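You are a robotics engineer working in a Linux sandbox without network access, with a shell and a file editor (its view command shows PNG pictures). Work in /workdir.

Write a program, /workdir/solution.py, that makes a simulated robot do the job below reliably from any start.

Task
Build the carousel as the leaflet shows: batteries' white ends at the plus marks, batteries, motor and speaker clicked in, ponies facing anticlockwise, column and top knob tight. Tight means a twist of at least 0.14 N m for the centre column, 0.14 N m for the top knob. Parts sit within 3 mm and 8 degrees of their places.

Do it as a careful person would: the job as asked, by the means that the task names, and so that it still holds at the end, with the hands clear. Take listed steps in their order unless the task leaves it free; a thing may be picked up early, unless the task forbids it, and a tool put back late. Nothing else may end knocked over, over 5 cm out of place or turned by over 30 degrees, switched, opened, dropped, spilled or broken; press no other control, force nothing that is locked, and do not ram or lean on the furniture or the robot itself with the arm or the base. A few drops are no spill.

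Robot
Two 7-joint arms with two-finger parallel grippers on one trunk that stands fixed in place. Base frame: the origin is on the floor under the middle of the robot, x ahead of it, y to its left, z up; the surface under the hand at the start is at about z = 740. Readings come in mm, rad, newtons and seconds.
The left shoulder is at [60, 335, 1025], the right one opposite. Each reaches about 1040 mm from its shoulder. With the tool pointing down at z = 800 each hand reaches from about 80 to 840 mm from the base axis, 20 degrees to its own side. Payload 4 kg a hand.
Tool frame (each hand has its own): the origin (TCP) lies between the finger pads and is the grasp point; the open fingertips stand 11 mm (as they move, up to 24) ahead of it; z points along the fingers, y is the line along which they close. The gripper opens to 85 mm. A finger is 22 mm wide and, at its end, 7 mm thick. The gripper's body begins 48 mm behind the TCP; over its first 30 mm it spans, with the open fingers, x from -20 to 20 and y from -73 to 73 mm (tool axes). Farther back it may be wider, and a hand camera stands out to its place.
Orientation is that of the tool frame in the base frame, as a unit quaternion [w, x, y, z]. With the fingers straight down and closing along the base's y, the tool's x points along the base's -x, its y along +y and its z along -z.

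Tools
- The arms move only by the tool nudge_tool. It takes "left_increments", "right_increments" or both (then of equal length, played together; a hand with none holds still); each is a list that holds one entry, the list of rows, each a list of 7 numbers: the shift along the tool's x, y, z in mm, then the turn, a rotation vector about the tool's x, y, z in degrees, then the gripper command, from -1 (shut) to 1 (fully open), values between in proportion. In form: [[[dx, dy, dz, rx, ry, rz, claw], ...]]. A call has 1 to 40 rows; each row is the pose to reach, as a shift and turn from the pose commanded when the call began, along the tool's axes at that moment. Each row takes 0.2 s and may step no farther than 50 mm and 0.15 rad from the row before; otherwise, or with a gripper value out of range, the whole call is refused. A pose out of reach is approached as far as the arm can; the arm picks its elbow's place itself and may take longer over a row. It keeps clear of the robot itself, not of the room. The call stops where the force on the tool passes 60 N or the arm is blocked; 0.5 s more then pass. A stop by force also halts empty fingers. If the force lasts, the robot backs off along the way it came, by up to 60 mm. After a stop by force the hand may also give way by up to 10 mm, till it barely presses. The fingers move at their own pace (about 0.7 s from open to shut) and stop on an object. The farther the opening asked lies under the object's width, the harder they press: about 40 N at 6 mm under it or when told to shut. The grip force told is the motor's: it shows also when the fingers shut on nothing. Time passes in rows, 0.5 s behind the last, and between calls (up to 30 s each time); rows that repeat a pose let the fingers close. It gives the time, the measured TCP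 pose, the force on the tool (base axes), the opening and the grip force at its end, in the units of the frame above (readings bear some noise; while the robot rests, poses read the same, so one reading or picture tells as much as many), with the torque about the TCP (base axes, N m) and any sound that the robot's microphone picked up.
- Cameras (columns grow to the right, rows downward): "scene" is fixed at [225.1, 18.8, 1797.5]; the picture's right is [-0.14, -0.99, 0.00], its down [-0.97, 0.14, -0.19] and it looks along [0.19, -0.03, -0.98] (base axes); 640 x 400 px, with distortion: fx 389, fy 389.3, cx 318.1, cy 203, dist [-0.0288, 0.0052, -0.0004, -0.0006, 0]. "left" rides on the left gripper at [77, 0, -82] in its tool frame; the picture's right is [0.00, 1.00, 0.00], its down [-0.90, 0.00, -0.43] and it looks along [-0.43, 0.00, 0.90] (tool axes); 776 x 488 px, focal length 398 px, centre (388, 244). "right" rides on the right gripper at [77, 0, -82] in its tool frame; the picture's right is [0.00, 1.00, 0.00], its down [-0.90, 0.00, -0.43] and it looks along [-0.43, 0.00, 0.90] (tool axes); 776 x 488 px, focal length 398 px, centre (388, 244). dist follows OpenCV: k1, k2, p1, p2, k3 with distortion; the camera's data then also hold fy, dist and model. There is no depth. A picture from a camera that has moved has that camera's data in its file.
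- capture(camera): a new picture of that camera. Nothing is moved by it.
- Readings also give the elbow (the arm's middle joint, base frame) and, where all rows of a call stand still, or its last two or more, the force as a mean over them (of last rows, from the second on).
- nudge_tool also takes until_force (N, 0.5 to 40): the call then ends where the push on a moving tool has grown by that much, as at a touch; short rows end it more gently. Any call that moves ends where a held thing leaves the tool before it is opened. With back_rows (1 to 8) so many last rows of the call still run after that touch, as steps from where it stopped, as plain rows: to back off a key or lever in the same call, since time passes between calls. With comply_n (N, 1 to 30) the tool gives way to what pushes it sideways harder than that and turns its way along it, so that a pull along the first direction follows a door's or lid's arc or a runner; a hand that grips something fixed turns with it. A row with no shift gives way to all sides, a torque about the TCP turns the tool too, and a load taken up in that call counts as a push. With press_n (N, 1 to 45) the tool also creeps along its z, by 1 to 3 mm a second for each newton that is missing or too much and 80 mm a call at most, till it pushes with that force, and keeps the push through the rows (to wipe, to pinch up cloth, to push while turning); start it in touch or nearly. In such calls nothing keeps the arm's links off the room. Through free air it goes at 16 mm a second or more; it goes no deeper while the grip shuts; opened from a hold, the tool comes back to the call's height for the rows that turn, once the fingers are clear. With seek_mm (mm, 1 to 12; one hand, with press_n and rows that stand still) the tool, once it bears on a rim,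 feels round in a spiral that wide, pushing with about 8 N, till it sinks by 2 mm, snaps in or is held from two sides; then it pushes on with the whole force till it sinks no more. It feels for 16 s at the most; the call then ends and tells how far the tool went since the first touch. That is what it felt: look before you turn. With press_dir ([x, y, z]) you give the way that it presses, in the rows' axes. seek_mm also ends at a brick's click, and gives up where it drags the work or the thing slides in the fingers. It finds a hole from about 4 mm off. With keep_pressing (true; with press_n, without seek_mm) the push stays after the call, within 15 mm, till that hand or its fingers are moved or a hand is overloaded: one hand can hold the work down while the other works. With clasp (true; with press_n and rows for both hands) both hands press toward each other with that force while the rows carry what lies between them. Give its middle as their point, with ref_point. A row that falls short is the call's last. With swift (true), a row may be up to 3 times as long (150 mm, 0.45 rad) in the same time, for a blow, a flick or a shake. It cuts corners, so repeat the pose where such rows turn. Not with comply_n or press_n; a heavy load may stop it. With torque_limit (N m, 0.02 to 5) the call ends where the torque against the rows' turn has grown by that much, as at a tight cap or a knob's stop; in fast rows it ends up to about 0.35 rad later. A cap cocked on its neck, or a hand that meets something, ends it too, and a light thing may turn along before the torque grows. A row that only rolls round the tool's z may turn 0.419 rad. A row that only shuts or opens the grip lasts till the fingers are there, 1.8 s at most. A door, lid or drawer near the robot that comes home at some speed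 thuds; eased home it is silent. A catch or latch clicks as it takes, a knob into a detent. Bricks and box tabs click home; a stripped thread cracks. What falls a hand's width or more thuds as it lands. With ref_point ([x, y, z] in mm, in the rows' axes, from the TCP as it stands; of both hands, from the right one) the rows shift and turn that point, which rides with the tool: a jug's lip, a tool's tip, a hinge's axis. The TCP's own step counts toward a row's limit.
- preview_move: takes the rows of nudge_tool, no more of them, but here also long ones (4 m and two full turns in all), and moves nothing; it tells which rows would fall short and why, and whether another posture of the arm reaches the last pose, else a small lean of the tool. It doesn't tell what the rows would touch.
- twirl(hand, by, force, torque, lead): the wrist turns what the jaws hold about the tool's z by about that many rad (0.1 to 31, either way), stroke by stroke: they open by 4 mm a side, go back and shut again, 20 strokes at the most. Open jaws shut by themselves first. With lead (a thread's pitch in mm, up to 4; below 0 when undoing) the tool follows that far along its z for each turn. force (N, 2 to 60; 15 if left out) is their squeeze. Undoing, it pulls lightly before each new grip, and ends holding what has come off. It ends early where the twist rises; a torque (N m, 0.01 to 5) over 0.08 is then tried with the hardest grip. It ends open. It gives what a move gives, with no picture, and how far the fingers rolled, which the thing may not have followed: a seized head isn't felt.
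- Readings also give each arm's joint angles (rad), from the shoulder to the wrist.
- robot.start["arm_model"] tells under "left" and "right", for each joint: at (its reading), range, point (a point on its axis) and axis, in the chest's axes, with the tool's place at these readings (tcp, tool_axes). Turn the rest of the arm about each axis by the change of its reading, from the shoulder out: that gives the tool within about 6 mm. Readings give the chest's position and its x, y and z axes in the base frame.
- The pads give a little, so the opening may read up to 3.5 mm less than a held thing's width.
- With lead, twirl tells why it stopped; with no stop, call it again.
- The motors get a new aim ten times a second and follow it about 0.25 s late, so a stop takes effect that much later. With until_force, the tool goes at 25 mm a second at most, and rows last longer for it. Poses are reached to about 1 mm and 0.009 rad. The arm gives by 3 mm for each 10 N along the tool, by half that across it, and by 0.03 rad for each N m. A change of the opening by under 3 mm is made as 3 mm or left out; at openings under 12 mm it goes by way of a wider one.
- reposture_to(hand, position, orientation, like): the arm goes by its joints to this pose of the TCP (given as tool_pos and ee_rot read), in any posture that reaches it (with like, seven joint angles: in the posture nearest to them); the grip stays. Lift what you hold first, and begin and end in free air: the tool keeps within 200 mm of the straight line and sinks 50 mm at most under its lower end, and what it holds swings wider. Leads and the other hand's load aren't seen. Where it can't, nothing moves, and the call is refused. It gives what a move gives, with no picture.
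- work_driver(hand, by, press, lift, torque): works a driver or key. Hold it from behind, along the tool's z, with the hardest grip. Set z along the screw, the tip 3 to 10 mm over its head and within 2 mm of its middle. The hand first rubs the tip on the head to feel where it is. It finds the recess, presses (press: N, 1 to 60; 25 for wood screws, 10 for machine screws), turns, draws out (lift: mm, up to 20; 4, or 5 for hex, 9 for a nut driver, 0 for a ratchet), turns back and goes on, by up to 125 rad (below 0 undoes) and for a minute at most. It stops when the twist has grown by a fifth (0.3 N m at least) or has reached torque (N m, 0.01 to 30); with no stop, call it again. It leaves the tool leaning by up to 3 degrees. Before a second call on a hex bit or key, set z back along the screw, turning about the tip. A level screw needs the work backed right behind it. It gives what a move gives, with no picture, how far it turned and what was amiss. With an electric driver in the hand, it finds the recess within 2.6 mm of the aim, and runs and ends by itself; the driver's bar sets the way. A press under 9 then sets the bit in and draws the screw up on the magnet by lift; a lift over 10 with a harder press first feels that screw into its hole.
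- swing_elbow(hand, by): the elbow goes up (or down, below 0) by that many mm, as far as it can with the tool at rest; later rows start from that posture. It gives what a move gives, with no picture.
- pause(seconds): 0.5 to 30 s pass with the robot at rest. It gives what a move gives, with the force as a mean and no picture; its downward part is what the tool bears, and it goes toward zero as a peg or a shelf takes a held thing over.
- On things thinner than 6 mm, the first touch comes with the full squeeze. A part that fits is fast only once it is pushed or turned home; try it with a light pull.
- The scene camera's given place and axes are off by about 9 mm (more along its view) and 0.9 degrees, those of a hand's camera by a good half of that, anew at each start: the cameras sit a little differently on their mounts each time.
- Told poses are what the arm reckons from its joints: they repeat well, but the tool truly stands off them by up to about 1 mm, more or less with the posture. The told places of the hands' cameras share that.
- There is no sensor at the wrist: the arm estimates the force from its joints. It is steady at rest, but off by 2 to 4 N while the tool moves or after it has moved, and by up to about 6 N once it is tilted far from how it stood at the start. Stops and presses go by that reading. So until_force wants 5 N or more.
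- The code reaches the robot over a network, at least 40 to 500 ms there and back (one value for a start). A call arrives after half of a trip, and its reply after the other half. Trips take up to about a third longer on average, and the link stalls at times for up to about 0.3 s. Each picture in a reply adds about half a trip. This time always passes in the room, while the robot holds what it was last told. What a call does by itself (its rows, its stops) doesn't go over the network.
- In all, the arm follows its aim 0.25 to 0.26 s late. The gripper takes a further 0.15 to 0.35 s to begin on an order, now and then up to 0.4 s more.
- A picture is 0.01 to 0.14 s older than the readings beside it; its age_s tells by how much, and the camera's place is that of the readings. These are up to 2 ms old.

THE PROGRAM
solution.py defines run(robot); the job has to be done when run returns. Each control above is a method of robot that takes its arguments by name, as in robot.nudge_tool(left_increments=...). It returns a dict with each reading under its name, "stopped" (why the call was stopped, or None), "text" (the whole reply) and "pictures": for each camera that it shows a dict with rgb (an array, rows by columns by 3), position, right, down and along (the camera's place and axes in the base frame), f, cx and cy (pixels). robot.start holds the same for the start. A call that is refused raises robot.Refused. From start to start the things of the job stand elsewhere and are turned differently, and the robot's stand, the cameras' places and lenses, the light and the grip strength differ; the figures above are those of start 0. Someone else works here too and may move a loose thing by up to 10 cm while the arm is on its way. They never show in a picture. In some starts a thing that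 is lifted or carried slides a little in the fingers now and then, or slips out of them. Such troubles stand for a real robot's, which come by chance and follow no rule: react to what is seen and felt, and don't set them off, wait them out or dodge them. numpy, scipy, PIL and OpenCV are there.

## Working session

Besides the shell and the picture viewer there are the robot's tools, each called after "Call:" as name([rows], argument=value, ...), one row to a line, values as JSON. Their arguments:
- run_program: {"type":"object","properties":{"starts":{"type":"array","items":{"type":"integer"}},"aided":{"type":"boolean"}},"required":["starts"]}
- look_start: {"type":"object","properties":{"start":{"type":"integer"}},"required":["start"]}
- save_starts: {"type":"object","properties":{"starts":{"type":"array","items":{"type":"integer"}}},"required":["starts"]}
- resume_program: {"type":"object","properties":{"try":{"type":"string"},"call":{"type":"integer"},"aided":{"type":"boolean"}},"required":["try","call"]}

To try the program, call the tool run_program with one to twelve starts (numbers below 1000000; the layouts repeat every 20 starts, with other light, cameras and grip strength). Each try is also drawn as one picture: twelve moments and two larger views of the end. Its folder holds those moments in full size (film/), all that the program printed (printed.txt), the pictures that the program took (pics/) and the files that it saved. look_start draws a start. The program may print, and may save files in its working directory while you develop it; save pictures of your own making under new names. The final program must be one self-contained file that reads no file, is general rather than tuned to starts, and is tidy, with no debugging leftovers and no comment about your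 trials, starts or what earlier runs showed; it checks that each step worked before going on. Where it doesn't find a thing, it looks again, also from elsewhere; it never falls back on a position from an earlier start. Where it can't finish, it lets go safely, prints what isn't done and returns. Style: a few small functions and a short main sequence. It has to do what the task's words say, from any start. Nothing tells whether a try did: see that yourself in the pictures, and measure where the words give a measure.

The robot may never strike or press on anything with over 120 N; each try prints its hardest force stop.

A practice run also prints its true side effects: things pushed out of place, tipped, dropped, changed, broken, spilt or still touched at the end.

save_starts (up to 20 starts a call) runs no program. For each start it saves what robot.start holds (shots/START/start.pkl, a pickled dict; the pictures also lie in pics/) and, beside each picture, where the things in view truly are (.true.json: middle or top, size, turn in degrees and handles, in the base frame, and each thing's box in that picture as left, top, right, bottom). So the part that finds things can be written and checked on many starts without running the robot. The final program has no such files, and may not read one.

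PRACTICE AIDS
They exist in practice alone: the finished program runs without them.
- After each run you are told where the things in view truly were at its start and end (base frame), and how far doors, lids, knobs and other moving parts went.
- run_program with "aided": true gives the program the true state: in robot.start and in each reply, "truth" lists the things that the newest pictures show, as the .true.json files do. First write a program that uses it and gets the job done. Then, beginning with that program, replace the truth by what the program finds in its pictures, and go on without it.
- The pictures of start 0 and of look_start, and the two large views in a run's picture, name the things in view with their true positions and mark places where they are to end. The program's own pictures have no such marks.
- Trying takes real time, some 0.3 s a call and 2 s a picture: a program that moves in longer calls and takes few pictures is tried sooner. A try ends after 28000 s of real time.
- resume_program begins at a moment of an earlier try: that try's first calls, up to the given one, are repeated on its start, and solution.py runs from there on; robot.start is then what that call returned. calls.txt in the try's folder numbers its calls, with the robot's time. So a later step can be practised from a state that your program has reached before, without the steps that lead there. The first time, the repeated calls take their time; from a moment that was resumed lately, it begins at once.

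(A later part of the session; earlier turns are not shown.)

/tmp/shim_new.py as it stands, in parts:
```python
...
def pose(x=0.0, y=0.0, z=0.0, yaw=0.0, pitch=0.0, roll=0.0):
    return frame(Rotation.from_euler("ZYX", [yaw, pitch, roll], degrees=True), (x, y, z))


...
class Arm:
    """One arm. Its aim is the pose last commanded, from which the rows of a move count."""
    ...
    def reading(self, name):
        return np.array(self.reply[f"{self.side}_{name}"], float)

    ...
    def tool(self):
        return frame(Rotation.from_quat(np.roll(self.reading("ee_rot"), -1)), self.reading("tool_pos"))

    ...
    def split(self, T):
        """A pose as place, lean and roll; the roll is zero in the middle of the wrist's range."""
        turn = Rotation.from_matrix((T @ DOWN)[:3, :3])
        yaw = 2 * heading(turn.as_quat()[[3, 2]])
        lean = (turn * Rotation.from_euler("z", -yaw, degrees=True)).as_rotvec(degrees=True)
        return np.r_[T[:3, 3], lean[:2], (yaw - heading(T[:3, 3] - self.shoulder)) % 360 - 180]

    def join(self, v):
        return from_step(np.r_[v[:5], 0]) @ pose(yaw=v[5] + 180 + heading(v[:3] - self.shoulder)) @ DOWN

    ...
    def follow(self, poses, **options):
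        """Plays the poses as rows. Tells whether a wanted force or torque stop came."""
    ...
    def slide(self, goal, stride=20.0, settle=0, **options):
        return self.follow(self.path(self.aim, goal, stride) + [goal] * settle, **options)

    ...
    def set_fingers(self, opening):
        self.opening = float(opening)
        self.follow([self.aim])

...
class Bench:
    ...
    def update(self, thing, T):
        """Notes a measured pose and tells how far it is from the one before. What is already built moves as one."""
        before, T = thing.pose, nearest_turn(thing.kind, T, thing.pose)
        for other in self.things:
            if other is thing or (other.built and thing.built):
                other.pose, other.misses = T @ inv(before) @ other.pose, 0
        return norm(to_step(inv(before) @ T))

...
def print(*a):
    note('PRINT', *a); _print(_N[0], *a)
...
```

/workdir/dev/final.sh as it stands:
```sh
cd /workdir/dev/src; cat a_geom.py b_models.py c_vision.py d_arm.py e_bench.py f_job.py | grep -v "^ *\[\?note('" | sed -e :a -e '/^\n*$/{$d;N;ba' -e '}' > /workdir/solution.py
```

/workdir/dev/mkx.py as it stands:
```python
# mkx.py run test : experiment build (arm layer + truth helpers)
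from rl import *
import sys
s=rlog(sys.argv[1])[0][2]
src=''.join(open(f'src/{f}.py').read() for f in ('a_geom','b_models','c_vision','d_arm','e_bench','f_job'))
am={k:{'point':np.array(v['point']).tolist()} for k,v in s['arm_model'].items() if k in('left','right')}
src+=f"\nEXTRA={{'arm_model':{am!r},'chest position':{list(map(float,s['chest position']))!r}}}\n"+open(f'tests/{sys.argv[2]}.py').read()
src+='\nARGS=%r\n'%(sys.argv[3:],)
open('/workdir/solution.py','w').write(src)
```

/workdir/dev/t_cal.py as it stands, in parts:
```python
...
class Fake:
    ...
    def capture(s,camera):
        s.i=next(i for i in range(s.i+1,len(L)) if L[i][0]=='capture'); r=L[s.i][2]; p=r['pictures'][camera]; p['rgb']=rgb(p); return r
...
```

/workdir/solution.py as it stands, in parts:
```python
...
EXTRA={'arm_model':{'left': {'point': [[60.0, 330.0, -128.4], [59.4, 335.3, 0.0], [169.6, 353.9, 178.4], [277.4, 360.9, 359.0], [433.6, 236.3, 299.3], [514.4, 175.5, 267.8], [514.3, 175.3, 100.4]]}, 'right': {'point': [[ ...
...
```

```bash
cd /workdir/dev; sh final.sh; for r in 042_start201 043_start201 044_start105 045_start105 046_start201 047_start201; do echo "== $r"; cut -c1-330 ../runs/$r/printed.txt | sed -E 's/(\.[0-9][0-9])[0-9]+/\1/g; s/ +/ /g' | head -52; done; cat tests/twist.py
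```

```text
== 042_start201
 start [('carous', [626.0, 18.0, 768.0], -83.0), ('stripe', [625.0, 18.0, 872.0], -85.0), ('centre', [626.0, 18.0, 847.0], -38.0)]
start [623.9 18.5 962. ] roll 100.4 w 30.8 0.3 F [ 1.3 -1.5 0. ] M [ 0.18 0.23 -0.14] 
== press 5 sweep 15 per row 5 limit 0.7
shut [624.1 18.3 962.4] roll 100.4 w 0.0 19.4 F [ 1.4 -1.5 0.2] M [ 0.19 0.24 -0.14] 
turned [624.1 18.4 958.1] roll 85.0 w 0.0 19.8 F [ 1.4 -1.6 -1. ] M [ 0.36 0.22 -0.05] 
open [624.3 18. 957.3] roll 85.1 w 30.0 0.0 F [ 1.5 -1.6 -0.8] M [ 0.35 0.26 -0.03] 
 twist -0.02
 [('carous', [626.0, 18.0, 768.0], -83.0), ('stripe', [625.0, 18.0, 872.0], -85.0), ('centre', [626.0, 18.0, 847.0], -38.0)]
== press 5 sweep 15 per row 5 limit 0.7
shut [624.8 17.6 962.3] roll 100.4 w 0.0 19.0 F [ 0. -0.1 0.4] M [ 0.01 -0.02 -0.04] 
turned [624.1 18.1 957.7] roll 85.0 w 0.0 19.2 F [ 1.2 -0.9 0.7] M [0.1 0.32 0. ] 
open [624.3 18.1 957.5] roll 85.1 w 30.0 0.1 F [ 1.3 -0.8 0.7] M [0.12 0.33 0. ] 
 twist 0.00
 [('carous', [626.0, 18.0, 768.0], -83.0), ('stripe', [625.0, 18.0, 872.0], -85.0), ('centre', [626.0, 18.0, 847.0], -38.0)]
== press 2 sweep 15 per row 5 limit 0.7
shut [623.7 18.7 962.9] roll 100.0 w 0.0 19.8 F [ 0.4 -2.3 -0.2] M [ 0.36 0.02 -0.13] 
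turned [624. 19.2 960.9] roll 85.2 w 0.0 19.6 F [-0.5 -0.5 0.7] M [ 0.05 0.08 -0.02] 
open [623.7 18.5 960.7] roll 85.4 w 30.0 0.1 F [-0.5 -0.7 0.5] M [ 0.12 0.19 -0.16] 
 twist 0.14
 [('carous', [626.0, 18.0, 768.0], -83.0), ('stripe', [625.0, 18.0, 872.0], -85.0), ('centre', [626.0, 18.0, 847.0], -38.0)]
== press 0 sweep 15 per row 5 limit 0.7
shut [623.8 18.4 961.7] roll 100.4 w 0.0 18.7 F [-0.2 -1.7 -0.2] M [ 0.18 -0.03 -0.16] 
turned [623.8 18.6 962.5] roll 85.4 w 0.0 19.1 F [ 0.7 0.4 -0.7] M [-0.1 0.31 -0.04] 
open [623.8 18.6 962. ] roll 85.4 w 30.0 0.1 F [ 0.7 0.4 -1.1] M [-0.17 0.35 0.01] 
 twist -0.05
 [('carous', [626.0, 18.0, 768.0], -83.0), ('stripe', [625.0, 18.0, 872.0], -85.0), ('centre', [626.0, 18.0, 847.0], -38.0)]
== press 8 sweep 15 per row 5 limit 0.7
shut [623.9 18.5 961.1] roll 100.3 w 0.0 19.2 F [ 0.5 -1.2 0. ] M [ 0.25 -0.01 0.04] 
turned [624.1 18.4 953.5] roll 85.3 w 0.0 19.3 F [ 0.3 -0.9 0.9] M [-0.04 0.07 -0.05] 
open [624.1 18.4 953.4] roll 85.4 w 30.0 0.2 F [ 0. -0.6 0.6] M [-0.07 0.07 -0.03] 
 twist -0.02
 [('carous', [626.0, 18.0, 768.0], -83.0), ('stripe', [625.0, 18.0, 872.0], -85.0), ('centre', [626.0, 18.0, 847.0], -38.0)]
== press 5 sweep 3 per row 1 limit 0.7
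shut [623.3 18.7 961.7] roll 100.6 w 0.0 19.1 F [ 1.2 -0.6 -0.5] M [ 0.04 0.29 -0.21] 
turned [623.3 18.7 956.2] roll 97.3 w 0.0 19.8 F [ 0. -1.2 0. ] M [0.18 0.16 0.03] 
open [623.3 18.7 956.3] roll 97.3 w 30.0 0.1 F [ 0. -1.3 0. ] M [0.19 0.16 0.04] 
 twist -0.01
 [('carous', [626.0, 18.0, 768.0], -83.0), ('stripe', [625.0, 18.0, 872.0], -85.0), ('centre', [626.0, 18.0, 847.0], -38.0)]
== press 5 sweep 6 per row 1 limit 0.7
shut [623.3 18.2 961.4] roll 100.3 w 0.0 19.3 F [ 0.1 -1.9 -0.5] M [ 0.25 0.16 -0.08] 
turned [623.6 18.6 956.1] roll 94.2 w 0.0 19.8 F [ 0.3 -1.3 0.3] M [ 0.24 0.12 -0.03] 
open [623.7 18.5 956.1] roll 94.2 w 30.0 0.2 F [ 0.4 -1.2 0.2] M [ 0.21 0.13 -0.04] 
 twist 0.01
 [('carous', [626.0, 18.0, 768.0], -83.0), ('stripe', [625.0, 18.0, 872.0], -85.0), ('centre', [626.0, 18.0, 847.0], -38.0)]
== press 3 sweep 15 per row 1 limit 0.15
shut [624.2 18.3 962.4] roll 100.6 w 0.0 19.4 F [ 0.8 -2.3 0.1] M [ 0.39 0.12 -0.14] 
turned [624.3 18.1 959. ] roll 99.6 w 0.0 19.6 F [ 1.2 -1.7 0. ] M [0.37 0.41 0.1 ] stopped in row 4 (right hand): the torque grew by the amount asked; the commanded pose is now the measured one
open [624.3 18.1 959. ] roll 99.7 w 30.0 0.1 F [ 1.2 -1.8 0. ] M [0.38 0.4 0.1 ] 
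 twist 0.00
 [('carous', [626.0, 18.0, 768.0], -83.0), ('stripe', [625.0, 18.0, 872.0], -85.0), ('centre', [626.0, 18.0, 847.0], -38.0)]
== press 3 sweep 15 per row 1 limit 0.2
shut [623.6 18.4 962.1] roll 100.7 w 0.0 19.4 F [ 0.6 -1.1 -0.4] M [0.24 0.35 0.05] 
== 043_start201
 start [('carous', [626.0, 18.0, 768.0], -83.0), ('stripe', [625.0, 18.0, 872.0], -85.0), ('centre', [626.0, 18.0, 847.0], -38.0)]
start [625.1 18.4 926.7] roll 100.4 w 30.8 0.0 F [ 1.4 -0.9 0.1] M [0.27 0.35 0.01] 
== press 5 sweep 15 per row 5 limit 0.7
shut [625.2 18.5 926.9] roll 100.4 w 21.6 24.3 F [ 1.3 -0.9 0.4] M [0.23 0.34 0.02] 
turned [625.2 18. 925. ] roll 85.4 w 22.0 23.7 F [-0.6 -0.4 10.7] M [0.03 0.23 0.14] 
open [625.2 17.9 924.9] roll 85.4 w 30.0 0.0 F [ 0.5 -0.3 1.5] M [ 0.01 0.2 -0.01] 
 twist 0.15
 [('carous', [626.0, 18.0, 768.0], -83.0), ('stripe', [625.0, 18.0, 872.0], -85.0), ('centre', [626.0, 18.0, 847.0], -39.0)]
== press 5 sweep 15 per row 5 limit 0.7
shut [625.4 18.3 922.2] roll 100.2 w 21.6 23.4 F [ 2.3 -0.2 1. ] M [0.32 0.03 0.08] 
turned [625.2 18. 921.8] roll 85.4 w 22.0 23.6 F [ 1.8 -0.3 5.8] M [0. 0.2 0.06] 
open [625.1 17.9 921.7] roll 85.4 w 30.0 0.1 F [ 0.6 -0.9 -0.5] M [ 0.1 0.13 -0.07] 
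 twist 0.13
 [('carous', [626.0, 18.0, 768.0], -83.0), ('stripe', [625.0, 18.0, 872.0], -86.0), ('centre', [626.0, 18.0, 847.0], -39.0)]
== press 2 sweep 15 per row 5 limit 0.7
shut [624.9 18.6 927.3] roll 100.3 w 22.0 24.2 F [-1. -2.2 -0.3] M [ 0.13 0.22 -0.08] 
turned [625.2 17.9 927.1] roll 85.8 w 22.0 23.8 F [-1.1 -2.7 2.4] M [0.13 0.21 0.05] 
open [624.8 18.8 925.2] roll 85.0 w 30.0 0.1 F [-0.1 -1.5 0.2] M [ 0.2 0.21 -0.13] 
 twist 0.18
 [('carous', [626.0, 18.0, 768.0], -84.0), ('stripe', [625.0, 18.0, 872.0], -86.0), ('centre', [626.0, 18.0, 847.0], -40.0)]
== press 0 sweep 15 per row 5 limit 0.7
shut [624.7 19. 926.2] roll 100.3 w 22.0 23.4 F [ 0.2 -0.9 0.7] M [0.01 0.04 0.01] 
turned [624.8 18.6 926.1] roll 85.5 w 21.6 23.9 F [ 0.2 -0.8 -0.6] M [0.19 0.16 0.11] 
open [624.8 18.6 926.1] roll 84.9 w 30.0 0.0 F [ 0.1 -0.7 -0.7] M [ 0.22 0.13 -0.02] 
 twist 0.13
 [('carous', [626.0, 18.0, 768.0], -85.0), ('stripe', [625.0, 18.0, 872.0], -88.0), ('centre', [626.0, 18.0, 847.0], -41.0)]
== press 8 sweep 15 per row 5 limit 0.7
shut [625.2 18.4 926.9] roll 100.2 w 22.0 23.9 F [-0.8 -2.2 1.1] M [0.1 0.12 0.06] 
turned [625.1 17.9 925.4] roll 85.8 w 21.6 23.8 F [-2.2 -2.5 7.6] M [ 0. 0.41 -0.01] 
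open [625.1 17.9 925.5] roll 85.6 w 30.0 0.0 F [ 0.2 -0.7 -0.5] M [ 0.04 0.31 -0.18] 
 twist 0.17
 [('carous', [626.0, 18.0, 768.0], -85.0), ('stripe', [625.0, 18.0, 872.0], -88.0), ('centre', [626.0, 18.0, 847.0], -41.0)]
== press 5 sweep 3 per row 1 limit 0.7
shut [625.2 18.5 926.7] roll 100.4 w 22.0 23.4 F [-0.3 -0.9 0.5] M [ 0.27 0.06 -0.07] 
turned [625.3 18.5 926.5] roll 97.8 w 22.0 24.0 F [-1.9 -2.9 6.6] M [ 0.15 -0.06 0.08] 
open [625.3 18.5 926.5] roll 97.8 w 30.8 0.1 F [-0.7 -1.9 0.2] M [ 0.2 -0.08 -0.04] 
 twist 0.12
 [('carous', [626.0, 18.0, 768.0], -85.0), ('stripe', [625.0, 18.0, 872.0], -89.0), ('centre', [626.0, 18.0, 847.0], -42.0)]
== press 5 sweep 6 per row 1 limit 0.7
shut [625. 18.6 926.9] roll 100.1 w 22.0 23.5 F [1.2 0.2 0.6] M [ 0.3 0.04 -0.06] 
turned [624.8 18.5 926.5] roll 94.6 w 22.0 23.6 F [0.5 0.1 6.6] M [ 0.27 0.19 -0.11] 
open [624.8 18.4 926.4] roll 94.6 w 30.4 0.0 F [ 0.6 -0.9 0.7] M [ 0.24 0.17 -0.22] 
 twist 0.11
 [('carous', [626.0, 18.0, 768.0], -85.0), ('stripe', [625.0, 18.0, 872.0], -89.0), ('centre', [626.0, 18.0, 847.0], -42.0)]
== press 3 sweep 15 per row 1 limit 0.15
shut [625.4 18.3 926.6] roll 100.6 w 22.0 23.8 F [ 1. -1.8 0. ] M [ 0.28 0.32 -0.15] 
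turned [625.4 18.3 926.5] roll 100.4 w 22.0 23.8 F [ 1. -1.5 1.1] M [ 0.15 0.18 -0.17] stopped in row 4 (right hand): the torque grew by the amount asked; the commanded pose is now the measured one
open [625.3 18.3 926.4] roll 100.4 w 30.8 0.0 F [ 0.9 -1.4 0.6] M [ 0.14 0.18 -0.13] 
 twist -0.04
 [('carous', [626.0, 18.0, 768.0], -85.0), ('stripe', [625.0, 18.0, 872.0], -89.0), ('centre', [626.0, 18.0, 847.0], -42.0)]
== press 3 sweep 15 per row 1 limit 0.2
shut [625.4 18.3 926.6] roll 100.4 w 22.0 23.3 F [ 0.8 -1.3 0.9] M [ 0.15 0.19 -0.12] 
== 044_start105
 start [('carous', [599.0, 104.0, 768.0], 83.0), ('stripe', [613.0, -88.0, 760.0], -5.0), ('centre', [599.0, 104.0, 847.0], -110.0)]
start [599.7 103.3 872.2] roll -92.3 w 29.6 0.0 F [ 0.2 -0.1 -0.4] M [ 0.02 -0.03 -0.09] []
== press 5 sweep 15 per row 7.5 limit 0.7
shut [599.7 103.4 872.3] roll -92.3 w 21.2 44.3 F [ 0.1 -0.1 -0.5] M [ 0.03 -0.05 -0.09] []
turned [599.4 104. 871.8] roll -106.9 w 21.6 44.1 F [-1.5 -1.8 10.8] M [-0.01 -0.01 0.38] []
open [599.3 104. 871.7] roll -107.1 w 29.6 0.1 F [-0.8 -1.1 -0.5] M [ 0.19 -0.11 -0.13] []
 twist 0.51
 [('carous', [599.0, 104.0, 768.0], 82.0), ('stripe', [613.0, -88.0, 760.0], -5.0), ('centre', [599.0, 104.0, 847.0], -117.0)]
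== press 5 sweep 15 per row 7.5 limit 0.7
shut [599. 104.3 866.8] roll -92.7 w 21.2 43.7 F [ 2.4 0.9 -0.5] M [-0.16 -0.02 -0.19] []
turned [598.8 103.5 866.7] roll -107.3 w 21.2 44.0 F [ 0.1 -1.1 5.9] M [-0.11 0.06 0.34] []
open [598.8 103.4 866.6] roll -107.5 w 29.6 0.0 F [ 0.2 -0.1 0.7] M [-0.06 -0.06 -0.08] []
 twist 0.42
 [('carous', [599.0, 103.0, 768.0], 73.0), ('stripe', [613.0, -88.0, 760.0], -5.0), ('centre', [599.0, 103.0, 847.0], -126.0)]
== press 5 sweep 15 per row 7.5 limit 0.7
shut [599.5 102.9 872.9] roll -92.6 w 21.6 43.7 F [-2. -2.5 0.5] M [ 0.18 -0.05 -0.08] []
turned [600.5 103.9 873.2] roll -107.0 w 21.6 43.4 F [ 0. -2.2 6.2] M [0.14 0.08 0.17] []
open [600.4 103.9 873.1] roll -107.1 w 29.6 0.1 F [ 0.1 -1.6 0.6] M [ 0.24 -0.03 -0.09] []
 twist 0.26
 [('carous', [600.0, 104.0, 768.0], 59.0), ('stripe', [613.0, -88.0, 760.0], -5.0), ('centre', [600.0, 104.0, 847.0], -140.0)]
== press 5 sweep 15 per row 7.5 limit 0.7
shut [600.2 104.1 872.2] roll -92.3 w 21.6 43.8 F [0.2 0.7 1.2] M [-0.18 -0.19 -0.04] []
turned [600. 102.3 872. ] roll -106.4 w 21.2 43.9 F [-0.3 -2.1 7.2] M [0. 0.15 0.24] []
open [599.9 102.2 871.8] roll -106.5 w 29.6 0.0 F [-0.1 -0.1 0.7] M [ 0.01 0.04 -0.07] []
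 twist 0.31
 [('carous', [600.0, 101.0, 768.0], 54.0), ('stripe', [613.0, -88.0, 760.0], -5.0), ('centre', [600.0, 101.0, 847.0], -146.0)]
== press 5 sweep 15 per row 7.5 limit 0.7
shut [599.5 103. 873. ] roll -92.2 w 21.6 43.7 F [-2.9 -1.1 0.7] M [-0.05 -0.07 -0.18] []
turned [600.7 103.9 872.8] roll -106.4 w 21.6 43.9 F [ 0.4 -0.4 5.8] M [-0.13 0.04 0.23] []
open [600.7 103.9 872.8] roll -106.6 w 30.0 0.0 F [0.4 0.4 0.2] M [-0.05 -0.11 -0.1 ] []
 twist 0.33
 [('carous', [602.0, 102.0, 768.0], 40.0), ('stripe', [613.0, -88.0, 760.0], -5.0), ('centre', [602.0, 102.0, 847.0], -160.0)]
== press 5 sweep 15 per row 7.5 limit 0.7
shut [600.3 103.6 872.7] roll -92.1 w 21.2 43.8 F [ 0. -0.7 0.3] M [ 0.11 -0.17 -0.14] []
turned [600.5 103.2 872.4] roll -106.7 w 21.2 43.4 F [ 0. -2.2 5.9] M [ 0.01 -0.11 0.17] []
open [600.4 103.2 872.3] roll -106.8 w 29.6 0.0 F [-0.7 -1. -0.2] M [ 0.12 -0.22 -0.12] []
 twist 0.29
 [('carous', [601.0, 101.0, 768.0], 32.0), ('stripe', [613.0, -88.0, 760.0], -5.0), ('centre', [601.0, 101.0, 847.0], -168.0)]
== press 5 sweep 15 per row 7.5 limit 0.7
shut [599.1 103.4 871. ] roll -92.4 w 21.6 43.8 F [ 0.5 -0.3 0. ] M [ 0.12 -0.02 -0.04] []
turned [599.6 102.8 870.9] roll -106.6 w 21.6 43.3 F [-0.9 -0.9 4.7] M [-0.13 0. 0.23] []
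open [599.7 102.8 870.9] roll -106.7 w 29.6 0.0 F [-0.5 -0.2 -0.5] M [-0.04 -0.16 -0.1 ] []
 twist 0.33
 [('carous', [601.0, 99.0, 768.0], 19.0), ('stripe', [613.0, -88.0, 760.0], -5.0), ('centre', [601.0, 99.0, 847.0], 179.0)]
== press 5 sweep 15 per row 7.5 limit 0.7
shut [598.6 103.2 872.8] roll -92.7 w 21.2 43.9 F [-2. -2.8 1.3] M [ 0.24 0.04 -0.16] []
turned [600.5 103.3 872.5] roll -106.8 w 21.2 43.9 F [ 0.4 -1.9 5.4] M [0.04 0. 0.16] []
open [600.5 103.4 872.5] roll -106.9 w 29.6 0.1 F [ 0.1 -1. -0.3] M [ 0.16 -0.12 -0.12] []
 twist 0.28
 [('carous', [602.0, 99.0, 768.0], 8.0), ('stripe', [613.0, -88.0, 760.0], -5.0), ('centre', [602.0, 99.0, 847.0], 167.0)]
== press 9 sweep 15 per row 7.5 limit 0.9
shut [598.8 103.8 872.6] roll -92.1 w 21.6 43.9 F [-2. -1.4 0.8] M [-0.05 -0.03 -0.08] []
== 045_start105
 start [('carous', [599.0, 105.0, 768.0], 82.0), ('stripe', [610.0, -90.0, 760.0], -5.0), ('centre', [599.0, 105.0, 847.0], -110.0), ('top kn', [394.0, -188.0, 755.0], 76.0)]
start [598. 103. 923.8] roll 90.8 w 30.0 0.1 F [ 1. 2.8 -1.1] M [-0.47 -0.01 0. ] []
== press 5 sweep 15 per row 7.5 limit 0.7
shut [598. 103. 923.8] roll 90.8 w 5.6 41.0 F [ 0.9 2.9 -1.2] M [-0.48 -0.01 0. ] []
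turned [598. 103.2 923.3] roll 75.7 w 5.2 41.5 F [-6.4 2.4 15.3] M [-0.09 -0.08 0.01] []
open [597.9 103.2 923.3] roll 75.7 w 30.0 0.2 F [-0.2 0.3 0.4] M [-0.09 -0.22 -0.05] []
 twist 0.06
 [('carous', [600.0, 105.0, 768.0], 82.0), ('stripe', [610.0, -90.0, 760.0], -5.0), ('centre', [600.0, 105.0, 847.0], -110.0), ('top kn', [394.0, -188.0, 755.0], 76.0)]
== press 5 sweep 15 per row 7.5 limit 0.7
shut [599.1 103.7 919.3] roll 90.4 w 5.6 41.5 F [-0.5 1.8 1.9] M [-0.25 0.03 0.03] []
turned [598.8 103.5 919.1] roll 75.7 w 5.2 41.7 F [-2.9 3.4 7.9] M [-0.04 0.12 0.17] []
open [598.8 103.5 919.1] roll 75.7 w 30.0 0.0 F [ 1.2 1.7 -0.7] M [-0.11 -0.02 0.12] []
 twist 0.05
 [('carous', [600.0, 104.0, 768.0], 82.0), ('stripe', [610.0, -90.0, 760.0], -5.0), ('centre', [600.0, 104.0, 847.0], -110.0), ('top kn', [394.0, -188.0, 755.0], 76.0)]
== press 5 sweep 15 per row 7.5 limit 0.7
shut [598.3 102.2 923.9] roll 91.0 w 5.6 41.7 F [2.6 0.4 0.3] M [-0.07 -0.11 0.07] []
turned [598. 102.6 923.6] roll 76.1 w 5.2 41.9 F [1. 1.6 5.6] M [-0.16 0.21 0.18] []
open [598. 102.6 923.6] roll 75.9 w 30.0 0.0 F [ 1.8 1.7 -0.6] M [-0.14 0.13 0.09] []
 twist 0.09
 [('carous', [600.0, 104.0, 768.0], 82.0), ('stripe', [610.0, -90.0, 760.0], -5.0), ('centre', [600.0, 104.0, 847.0], -110.0), ('top kn', [394.0, -188.0, 755.0], 76.0)]
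== press 5 sweep 15 per row 7.5 limit 0.7
shut [598.7 102.6 923.7] roll 90.5 w 5.6 41.6 F [3.8 0.9 1.5] M [-0.29 0.32 0.02] []
turned [598.1 102.8 923.3] roll 75.8 w 5.2 41.6 F [0.1 2. 7.5] M [-0.21 0.18 0.11] []
open [598.1 102.8 923.3] roll 75.7 w 30.0 0.0 F [1.9 1.7 1.3] M [-0.2 0.1 0.04] []
 twist 0.07
 [('carous', [600.0, 104.0, 768.0], 82.0), ('stripe', [610.0, -90.0, 760.0], -5.0), ('centre', [600.0, 104.0, 847.0], -110.0), ('top kn', [394.0, -188.0, 755.0], 76.0)]
== press 5 sweep 15 per row 7.5 limit 0.7
shut [599.1 103.4 924.2] roll 90.4 w 5.6 41.6 F [ 0.7 -0.1 0.4] M [ 0.01 -0.17 -0.02] []
turned [598.9 103.7 924.1] roll 76.0 w 5.2 41.4 F [-2.1 2.2 8.1] M [-0.24 0. -0.01] []
open [598.9 103.7 924.1] roll 75.9 w 30.0 0.0 F [0.3 1.6 0.5] M [-0.28 -0.06 -0.05] []
 twist 0.04
 [('carous', [600.0, 104.0, 768.0], 82.0), ('stripe', [610.0, -90.0, 760.0], -5.0), ('centre', [600.0, 104.0, 847.0], -110.0), ('top kn', [394.0, -188.0, 755.0], 76.0)]
== press 5 sweep 15 per row 7.5 limit 0.7
shut [598.1 102.6 923.8] roll 91.0 w 5.6 41.0 F [ 3.8 -0.4 1.1] M [-0.19 0. -0.09] []
turned [598. 102.9 923.4] roll 76.0 w 5.2 42.1 F [-0.6 0.3 8.3] M [-0.01 -0.18 0. ] []
open [598.2 102.7 923.3] roll 75.8 w 30.0 0.0 F [0. 0.4 0.5] M [-0.08 -0.2 -0.07] []
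 twist 0.07
 [('carous', [600.0, 105.0, 768.0], 82.0), ('stripe', [610.0, -90.0, 760.0], -5.0), ('centre', [600.0, 105.0, 847.0], -110.0), ('top kn', [394.0, -188.0, 755.0], 76.0)]
== press 5 sweep 15 per row 7.5 limit 0.7
shut [598.7 102.7 922.8] roll 90.7 w 5.6 41.7 F [ 2.8 1.1 -0.4] M [-0.28 0. -0.08] []
turned [598.2 103.1 922.7] roll 75.8 w 5.2 41.5 F [1.4 2.4 8.9] M [-0.25 0.11 0.23] []
open [598.2 102.9 922.8] roll 75.8 w 30.0 0.0 F [1.6 2.8 1.9] M [-0.29 0.06 0.17] []
 twist 0.06
 [('carous', [600.0, 105.0, 768.0], 82.0), ('stripe', [610.0, -90.0, 760.0], -5.0), ('centre', [600.0, 105.0, 847.0], -110.0), ('top kn', [394.0, -188.0, 755.0], 76.0)]
== press 5 sweep 15 per row 7.5 limit 0.7
shut [598.1 103. 924.1] roll 90.8 w 5.6 41.4 F [2.5 0.9 0.1] M [-0.28 -0.06 -0.01] []
turned [597.9 103.4 923.7] roll 75.7 w 5.2 41.8 F [ 4. -0.1 7.3] M [-0.19 0.06 0.01] []
open [597.9 103.4 923.6] roll 75.7 w 30.0 0.1 F [1.6 1.4 1.1] M [-0.2 0.08 -0.05] []
 twist 0.06
 [('carous', [600.0, 105.0, 768.0], 82.0), ('stripe', [610.0, -90.0, 760.0], -5.0), ('centre', [600.0, 105.0, 847.0], -110.0), ('top kn', [394.0, -188.0, 755.0], 76.0)]
== press 9 sweep 15 per row 7.5 limit 0.9
shut [598.4 103.1 923.5] roll 90.6 w 5.6 42.0 F [2.5 1.3 0.9] M [-0.24 0.05 -0.13] []
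== 046_start201
knob-base 156.0 base -83.0
5 15 twist 0.15 knob-base 155.0 base -83.0
5 -30 twist -0.14 knob-base 166.0 base -83.0
5 -30 twist -0.03 knob-base 188.0 base -83.0
5 15 twist 0.10 knob-base 173.0 base -83.0
5 15 twist 0.14 knob-base 168.0 base -83.0
5 15 twist 0.09 knob-base 165.0 base -83.0
5 15 twist 0.10 knob-base 162.0 base -84.0
5 15 twist 0.08 knob-base 158.0 base -84.0
5 15 twist 0.16 knob-base 157.0 base -84.0
5 15 twist 0.16 knob-base 156.0 base -84.0
5 15 twist 0.16 knob-base 155.0 base -84.0
5 15 twist 0.19 knob-base 155.0 base -84.0
5 15 twist 0.17 knob-base 154.0 base -84.0
5 15 twist 0.16 knob-base 154.0 base -84.0
5 15 twist 0.18 knob-base 153.0 base -84.0
== 047_start201
== long
1 -40 8.3 0 twist -0.10 False
1 -25 8.3 0 twist -0.08 knob-base 198.0 base -82.0
5 60 8.3 0 twist 0.13 knob-base 157.0 base -84.0
5 60 8.3 0 twist 0.20 knob-base 155.0 base -85.0
5 60 8.3 0 twist 0.29 knob-base 153.0 base -85.0
== fast
1 -40 8.3 0 twist -0.23 False
1 -25 8.3 0 twist -0.11 knob-base 193.0 base -77.0
5 60 23 0 twist 0.12 knob-base 157.0 base -84.0
5 60 23 0 twist 0.16 knob-base 148.0 base -84.0
5 60 23 0 twist 0.13 knob-base 147.0 base -93.0
== slow
1 -40 8.3 0 twist -0.17 False
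1 -25 8.3 0 twist 0.02 knob-base 147.0 base -85.0
5 15 1 0 twist 0.01 knob-base 147.0 base -85.0
5 15 1 0 twist 0.00 knob-base 147.0 base -85.0
5 15 1 0 twist -0.01 knob-base 147.0 base -85.0
== nopress
1 -40 8.3 0 twist 0.09 False
1 -25 8.3 0 twist 0.03 knob-base 147.0 base -81.0
1 60 8.3 0 twist 0.14 knob-base 147.0 base -82.0
Traceback (most recent call last):
 File "solution.py", line 875, in run
 for k in range(3): stroke(*args)
 ~~~~~~^^^^^^^
 File "solution.py", line 869, in stroke
 arm.set_fingers(0); s = pose(z=-press) @ arm.aim
 ~~~~~~~~~~~~~~~^^^
 File "solution.py", line 841, in set_fingers
 self.follow([self.aim])
 ~~~~~~~~~~~^^^^^^^^^^^^
 File "solution.py", line 821, in follow
 raise Trouble(f"the arm was stopped: {stop}")
<run_path>.Trouble: the arm was stopped: stopped in row 1 (right hand): the force on the tool passed its limit at 60 N (the readings are from after the stop); the commanded pose is now the measured one
np.set_printoptions(precision=2, suppress=True, linewidth=200)
def run(robot):
    robot.start.update(EXTRA)
    arm = min((Arm(robot, s) for s in ('left', 'right')), key=lambda a: a.tool[2, 3]); arm.opening = 30
    def truth(tag):
        r = robot.capture(camera=arm.side)
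        print('   ', tag, [(t['name'][:6], t['centre'], t['yaw']) for t in r['truth'] if t['name'] in ('top knob', 'carousel base', 'striped canopy', 'centre column')])
    def st(tag):
        print(tag, arm.tool[:3, 3], 'roll %.1f' % arm.split(arm.tool)[5], 'w', arm.width, arm.reading('grasp_force'), 'F', arm.reading('contact_force'), 'M', arm.reading('moment'), arm.reply['stopped'] or '', [l for l in arm.reply['text'].split('\n') if 'heard' in l])
    truth('start'); st('start'); home = arm.aim
    for press, sweep, per, limit in [(5, 15, 7.5, .7)] * 8 + [(9, 15, 7.5, .9)] * 3:
        print('== press', press, 'sweep', sweep, 'per row', per, 'limit', limit)
        arm.slide(home); arm.set_fingers(0); st('shut')
        s = pose(z=-press) @ arm.aim
        arm.follow([s @ pose(yaw=a) for a in np.r_[0, np.arange(0, sweep + .1, per)]], torque_limit=limit); st('turned'); m = arm.reading('moment')[2]
        arm.set_fingers(30); st('open'); print('    twist %.2f' % (m - arm.reading('moment')[2])); truth('')
```

```bash
cd /workdir/dev; cat > tests/twist4.py <<'E'
np.set_printoptions(precision=2, suppress=True, linewidth=200)
def note(*a, **k): print('   ', *a)
def run(robot):
    robot.start.update(EXTRA)
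    arm = min((Arm(robot, s) for s in ('left', 'right')), key=lambda a: a.tool[2, 3]); arm.set_fingers(30)
    home = arm.aim
    arm.slide(pose(z=60) @ home); arm.set_fingers(80)
    for off in ((0, 0, 0), (30, 0, -30), (-30, 20, -30)):
        arm.slide(pose(z=60) @ home @ pose(*off), settle=1)
        y = {t['name']: t for t in robot.capture(camera=arm.side)['truth']}
        if 'top knob' in y: break
    print(list(y)); print(y.get('top knob'))
    offset = home[:2, 3] - y['striped canopy']['centre'][:2]
    arm.slide(pose(z=60) @ home); arm.set_fingers(30); arm.slide(home, 10, settle=2)
    def T(): return {t['name']: t for t in arm.reply['truth']}
    def truth():
        y = T(); b = y['carousel base']
        return 'knob %s col %s can %s base %s %s' % (*[(y[n]['yaw'] - b['yaw']) % 360 if n in y else None for n in ('top knob', 'centre column', 'striped canopy')], b['yaw'], b['centre'][:2])
    def goto(deep, roll=100):
        arm.slide(arm.join(np.r_[T()['striped canopy']['centre'][:2] + offset, home[2, 3] - deep, 0, 0, roll]), settle=2)
    def stroke(press, sweep, deep=0, per=8.3):
        goto(deep); arm.set_fingers(0); s = pose(z=-press) @ arm.aim; m0 = arm.reading('moment')[2]
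        arm.follow([s @ pose(yaw=a) for a in np.r_[0, np.linspace(0, sweep, int(abs(sweep) / per) + 2)]], torque_limit=0.7); m = arm.reading('moment')[2]; f = arm.reading('contact_force')[2]; z = arm.tool[2, 3] - home[2, 3]; g = arm.reading('grasp_force'); w = arm.width
        arm.set_fingers(30)
        print(press, sweep, deep, 'z %.1f w %.1f g %.0f M %.2f %.2f twist %.2f F %.1f' % (z, w, g, m0, m, m - arm.reading('moment')[2], f - arm.reading('contact_force')[2]), truth())
    def twirl(deep, **k):
        goto(deep); r = arm.reply = robot.twirl(hand=arm.side, **k); arm.aim = arm.tool
        print(deep, k, [l[:200] for l in r['text'].split('\n') if not l.startswith(('t:', 'left_', 'right_', 'chest'))], truth())
    print(truth())
    print('== as now')
    for k in range(3): stroke(5, 45)
    print('== deep')
    for k in range(3): stroke(3, 45, 6)
    print('== twirl')
    twirl(3, by=0.6, force=60, torque=0.16, lead=1.0)
    twirl(3, by=0.6, force=60, torque=0.25, lead=1.0)
    print('== undo'); stroke(3, -60, 3); stroke(3, -30, 3)
    print('== deep')
    for k in range(3): stroke(3, 45, 6)
    print('== to hub')
    for k in range(3): stroke(6, 45, 8)
E
python mkx.py 038_start76 twist4
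```

```text
(no output)
```

Call:
resume_program(try="050_start216", call=425, aided=true)

```text
start 216: the program ran to its end; ended at 1107 s after 68 calls; force stops 0; side effects: none; picture: runs/052_start216/film.png
truly, at the start (base frame, mm): carousel base middle [588.0, 94.0, 768.0], turned -105.0 degrees; crown gear middle [381.0, -200.0, 748.0], turned 165.0 degrees; turntable middle [627.0, 325.0, 748.0], turned -34.0 degrees; pony middle [331.0, 269.0, 787.0], turned -87.0 degrees; pony middle [335.0, 203.0, 787.0], turned -87.0 degrees; pony middle [338.0, 137.0, 787.0], turned -87.0 degrees; pony middle [381.0, 271.0, 787.0], turned -87.0 degrees; pony middle [385.0, 205.0, 787.0], turned -87.0 degrees; pony middle [388.0, 139.0, 787.0], turned -87.0 degrees; striped canopy middle [600.0, -154.0, 760.0], turned -76.0 degrees; collar middle [468.0, -150.0, 744.0], turned 171.0 degrees; battery middle [501.0, -376.0, 747.0], turned 150.0 degrees; battery middle [391.0, -278.0, 747.0], turned 90.0 degrees; carousel motor middle [407.0, -32.0, 747.0], turned 101.0 degrees; speaker middle [443.0, 110.0, 746.0], turned 165.0 degrees; centre column middle [665.0, -296.0, 801.0], turned -95.0 degrees
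truly, at the end (base frame, mm): carousel base middle [543.0, 101.0, 768.0], turned 164.0 degrees; turntable middle [542.0, 100.0, 778.0], turned -137.0 degrees; striped canopy middle [542.0, 101.0, 872.0], turned -151.0 degrees; collar middle [542.0, 100.0, 896.0], turned 95.0 degrees; top knob middle [543.0, 101.0, 915.0], turned 49.0 degrees; pony stand middle [359.0, 204.0, 747.0], turned -87.0 degrees; cell rest middle [407.0, -95.0, 745.0], turned -90.0 degrees; green plug middle [527.0, 630.0, 747.0], turned -90.0 degrees; leaflet middle [852.0, -68.0, 873.0], turned -92.0 degrees
['carousel base', 'turntable', 'striped canopy', 'collar', 'top knob', 'green plug', 'leaflet', 'pony stand', 'cell rest']
{'name': 'top knob', 'centre': [588.0, 97.0, 915.0], 'size': [22.0, 22.0, 30.0], 'yaw': 152.0, 'tilt': 0, 'foot_top_z': [900.0, 930.0]}
knob 286.0 col None can 57.0 base -134.0 [588.0, 97.0]
== as now
5 45 0 z -1.5 w 21.5 g 26 M -0.03 0.23 twist 0.08 F 4.9 knob 285.0 col None can 56.0 base -136.0 [583.0, 105.0]
5 45 0 z -2.3 w 21.5 g 26 M 0.05 0.23 twist 0.12 F 3.7 knob 285.0 col None can 56.0 base -138.0 [583.0, 103.0]
5 45 0 z -2.3 w 21.5 g 26 M 0.05 0.19 twist 0.09 F 4.1 knob 284.0 col None can 56.0 base -138.0 [581.0, 100.0]
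== deep
3 45 6 z -5.7 w 21.5 g 26 M 0.03 0.18 twist 0.13 F 5.5 knob 279.0 col None can 54.0 base -148.0 [578.0, 102.0]
3 45 6 z -6.1 w 21.1 g 26 M -0.01 0.16 twist 0.12 F 4.7 knob 275.0 col None can 54.0 base -169.0 [576.0, 102.0]
3 45 6 z -5.9 w 21.5 g 26 M -0.03 0.29 twist 0.13 F 4.2 knob 266.0 col None can 53.0 base -173.0 [574.0, 101.0]
== twirl
3 {'by': 0.6, 'force': 60, 'torque': 0.16, 'lead': 1.0} ['fingers rolled: 0.209', 'strokes: 2', 'stopped: the twist at the wrist rose to the torque asked for'] knob 267.0 col None can 53.0 base -173.0 [572.0, 101.0]
3 {'by': 0.6, 'force': 60, 'torque': 0.25, 'lead': 1.0} ['fingers rolled: 0.593', 'strokes: 1'] knob 265.0 col None can 52.0 base 180.0 [571.0, 101.0]
== undo
3 -60 3 z -4.5 w 21.5 g 26 M 0.00 -0.09 twist -0.12 F 2.6 knob 267.0 col None can 53.0 base -176.0 [566.0, 97.0]
3 -30 3 z -3.6 w 21.5 g 26 M -0.01 -0.09 twist -0.06 F 2.5 knob 267.0 col None can 53.0 base -171.0 [560.0, 94.0]
== deep
3 45 6 z -5.8 w 21.5 g 26 M -0.06 0.09 twist 0.15 F 5.1 knob 263.0 col None can 52.0 base -176.0 [556.0, 95.0]
3 45 6 z -5.9 w 21.5 g 26 M 0.16 0.31 twist 0.09 F 5.5 knob 260.0 col None can 51.0 base 176.0 [553.0, 98.0]
3 45 6 z -6.0 w 21.5 g 26 M -0.11 0.12 twist 0.16 F 5.8 knob 255.0 col None can 50.0 base 169.0 [550.0, 99.0]
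== to hub
6 45 8 z -6.1 w 21.5 g 25 M 0.04 0.24 twist 0.20 F 12.8 knob 251.0 col None can 48.0 base 168.0 [548.0, 98.0]
6 45 8 z -6.3 w 21.5 g 25 M 0.00 0.20 twist 0.19 F 12.7 knob 249.0 col None can 47.0 base 166.0 [545.0, 101.0]
6 45 8 z -6.2 w 21.5 g 26 M -0.01 0.28 twist 0.23 F 11.7 knob 245.0 col None can 45.0 base 164.0 [543.0, 101.0]
```

```bash
cd /workdir/dev; grep "stroke\|PRINT" ../runs/048_start105/notes.txt | tail -6; python - <<'E'
s=open('tests/twist4.py').read()
s=s[:s.index("    print(truth())\n")]
s=s.replace("def stroke(press, sweep, deep=0, per=8.3):","def stroke(press, sweep, deep=0, per=8.3, shut=0):").replace("goto(deep); arm.set_fingers(0)","goto(deep); arm.set_fingers(shut)").replace("print(list(y)); print(y.get('top knob'))","print(home[:3, 3], y.get('top knob'))")
s=s.replace("    home = arm.aim\n","    print('z at start', arm.tool[2, 3]); home = pose(z=927 - arm.aim[2, 3]) @ arm.aim\n")
open('tests/tw_head.py','w').write(s)
open('tests/twist5.py','w').write(s+'''    print(truth())
    for rep in range(2):
        print('== undo')
        for k in range(4): stroke(5, -25)
        print('== steps')
        for k in range(13): stroke(5, 10)
    print('== weak'); stroke(5, -45); stroke(5, -45)
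    for k in range(5): stroke(5, 45, shut=18.3)
    print('== weak deep')
    for k in range(3): stroke(3, 45, 3, shut=18.3)
    print('== strong')
    for k in range(2): stroke(5, 20)
''')
E
python mkx.py 048_start105 twist5
```

```text
 431 stroke 64.71 [ 927.8  -130.08] 928.33 twist -0.02
 435 stroke 144.68 [ 926.9  -129.69] 927.79 twist 0.01
 440 stroke 145.55 [927.3   13.73] 927.02 twist 0.18
 444 stroke 13.28 [925.5  -31.03] 926.66 twist 0.32
 444 PRINT The top knob is tight, at a twist of 0.25 N m.
 448 PRINT The carousel is built.
```

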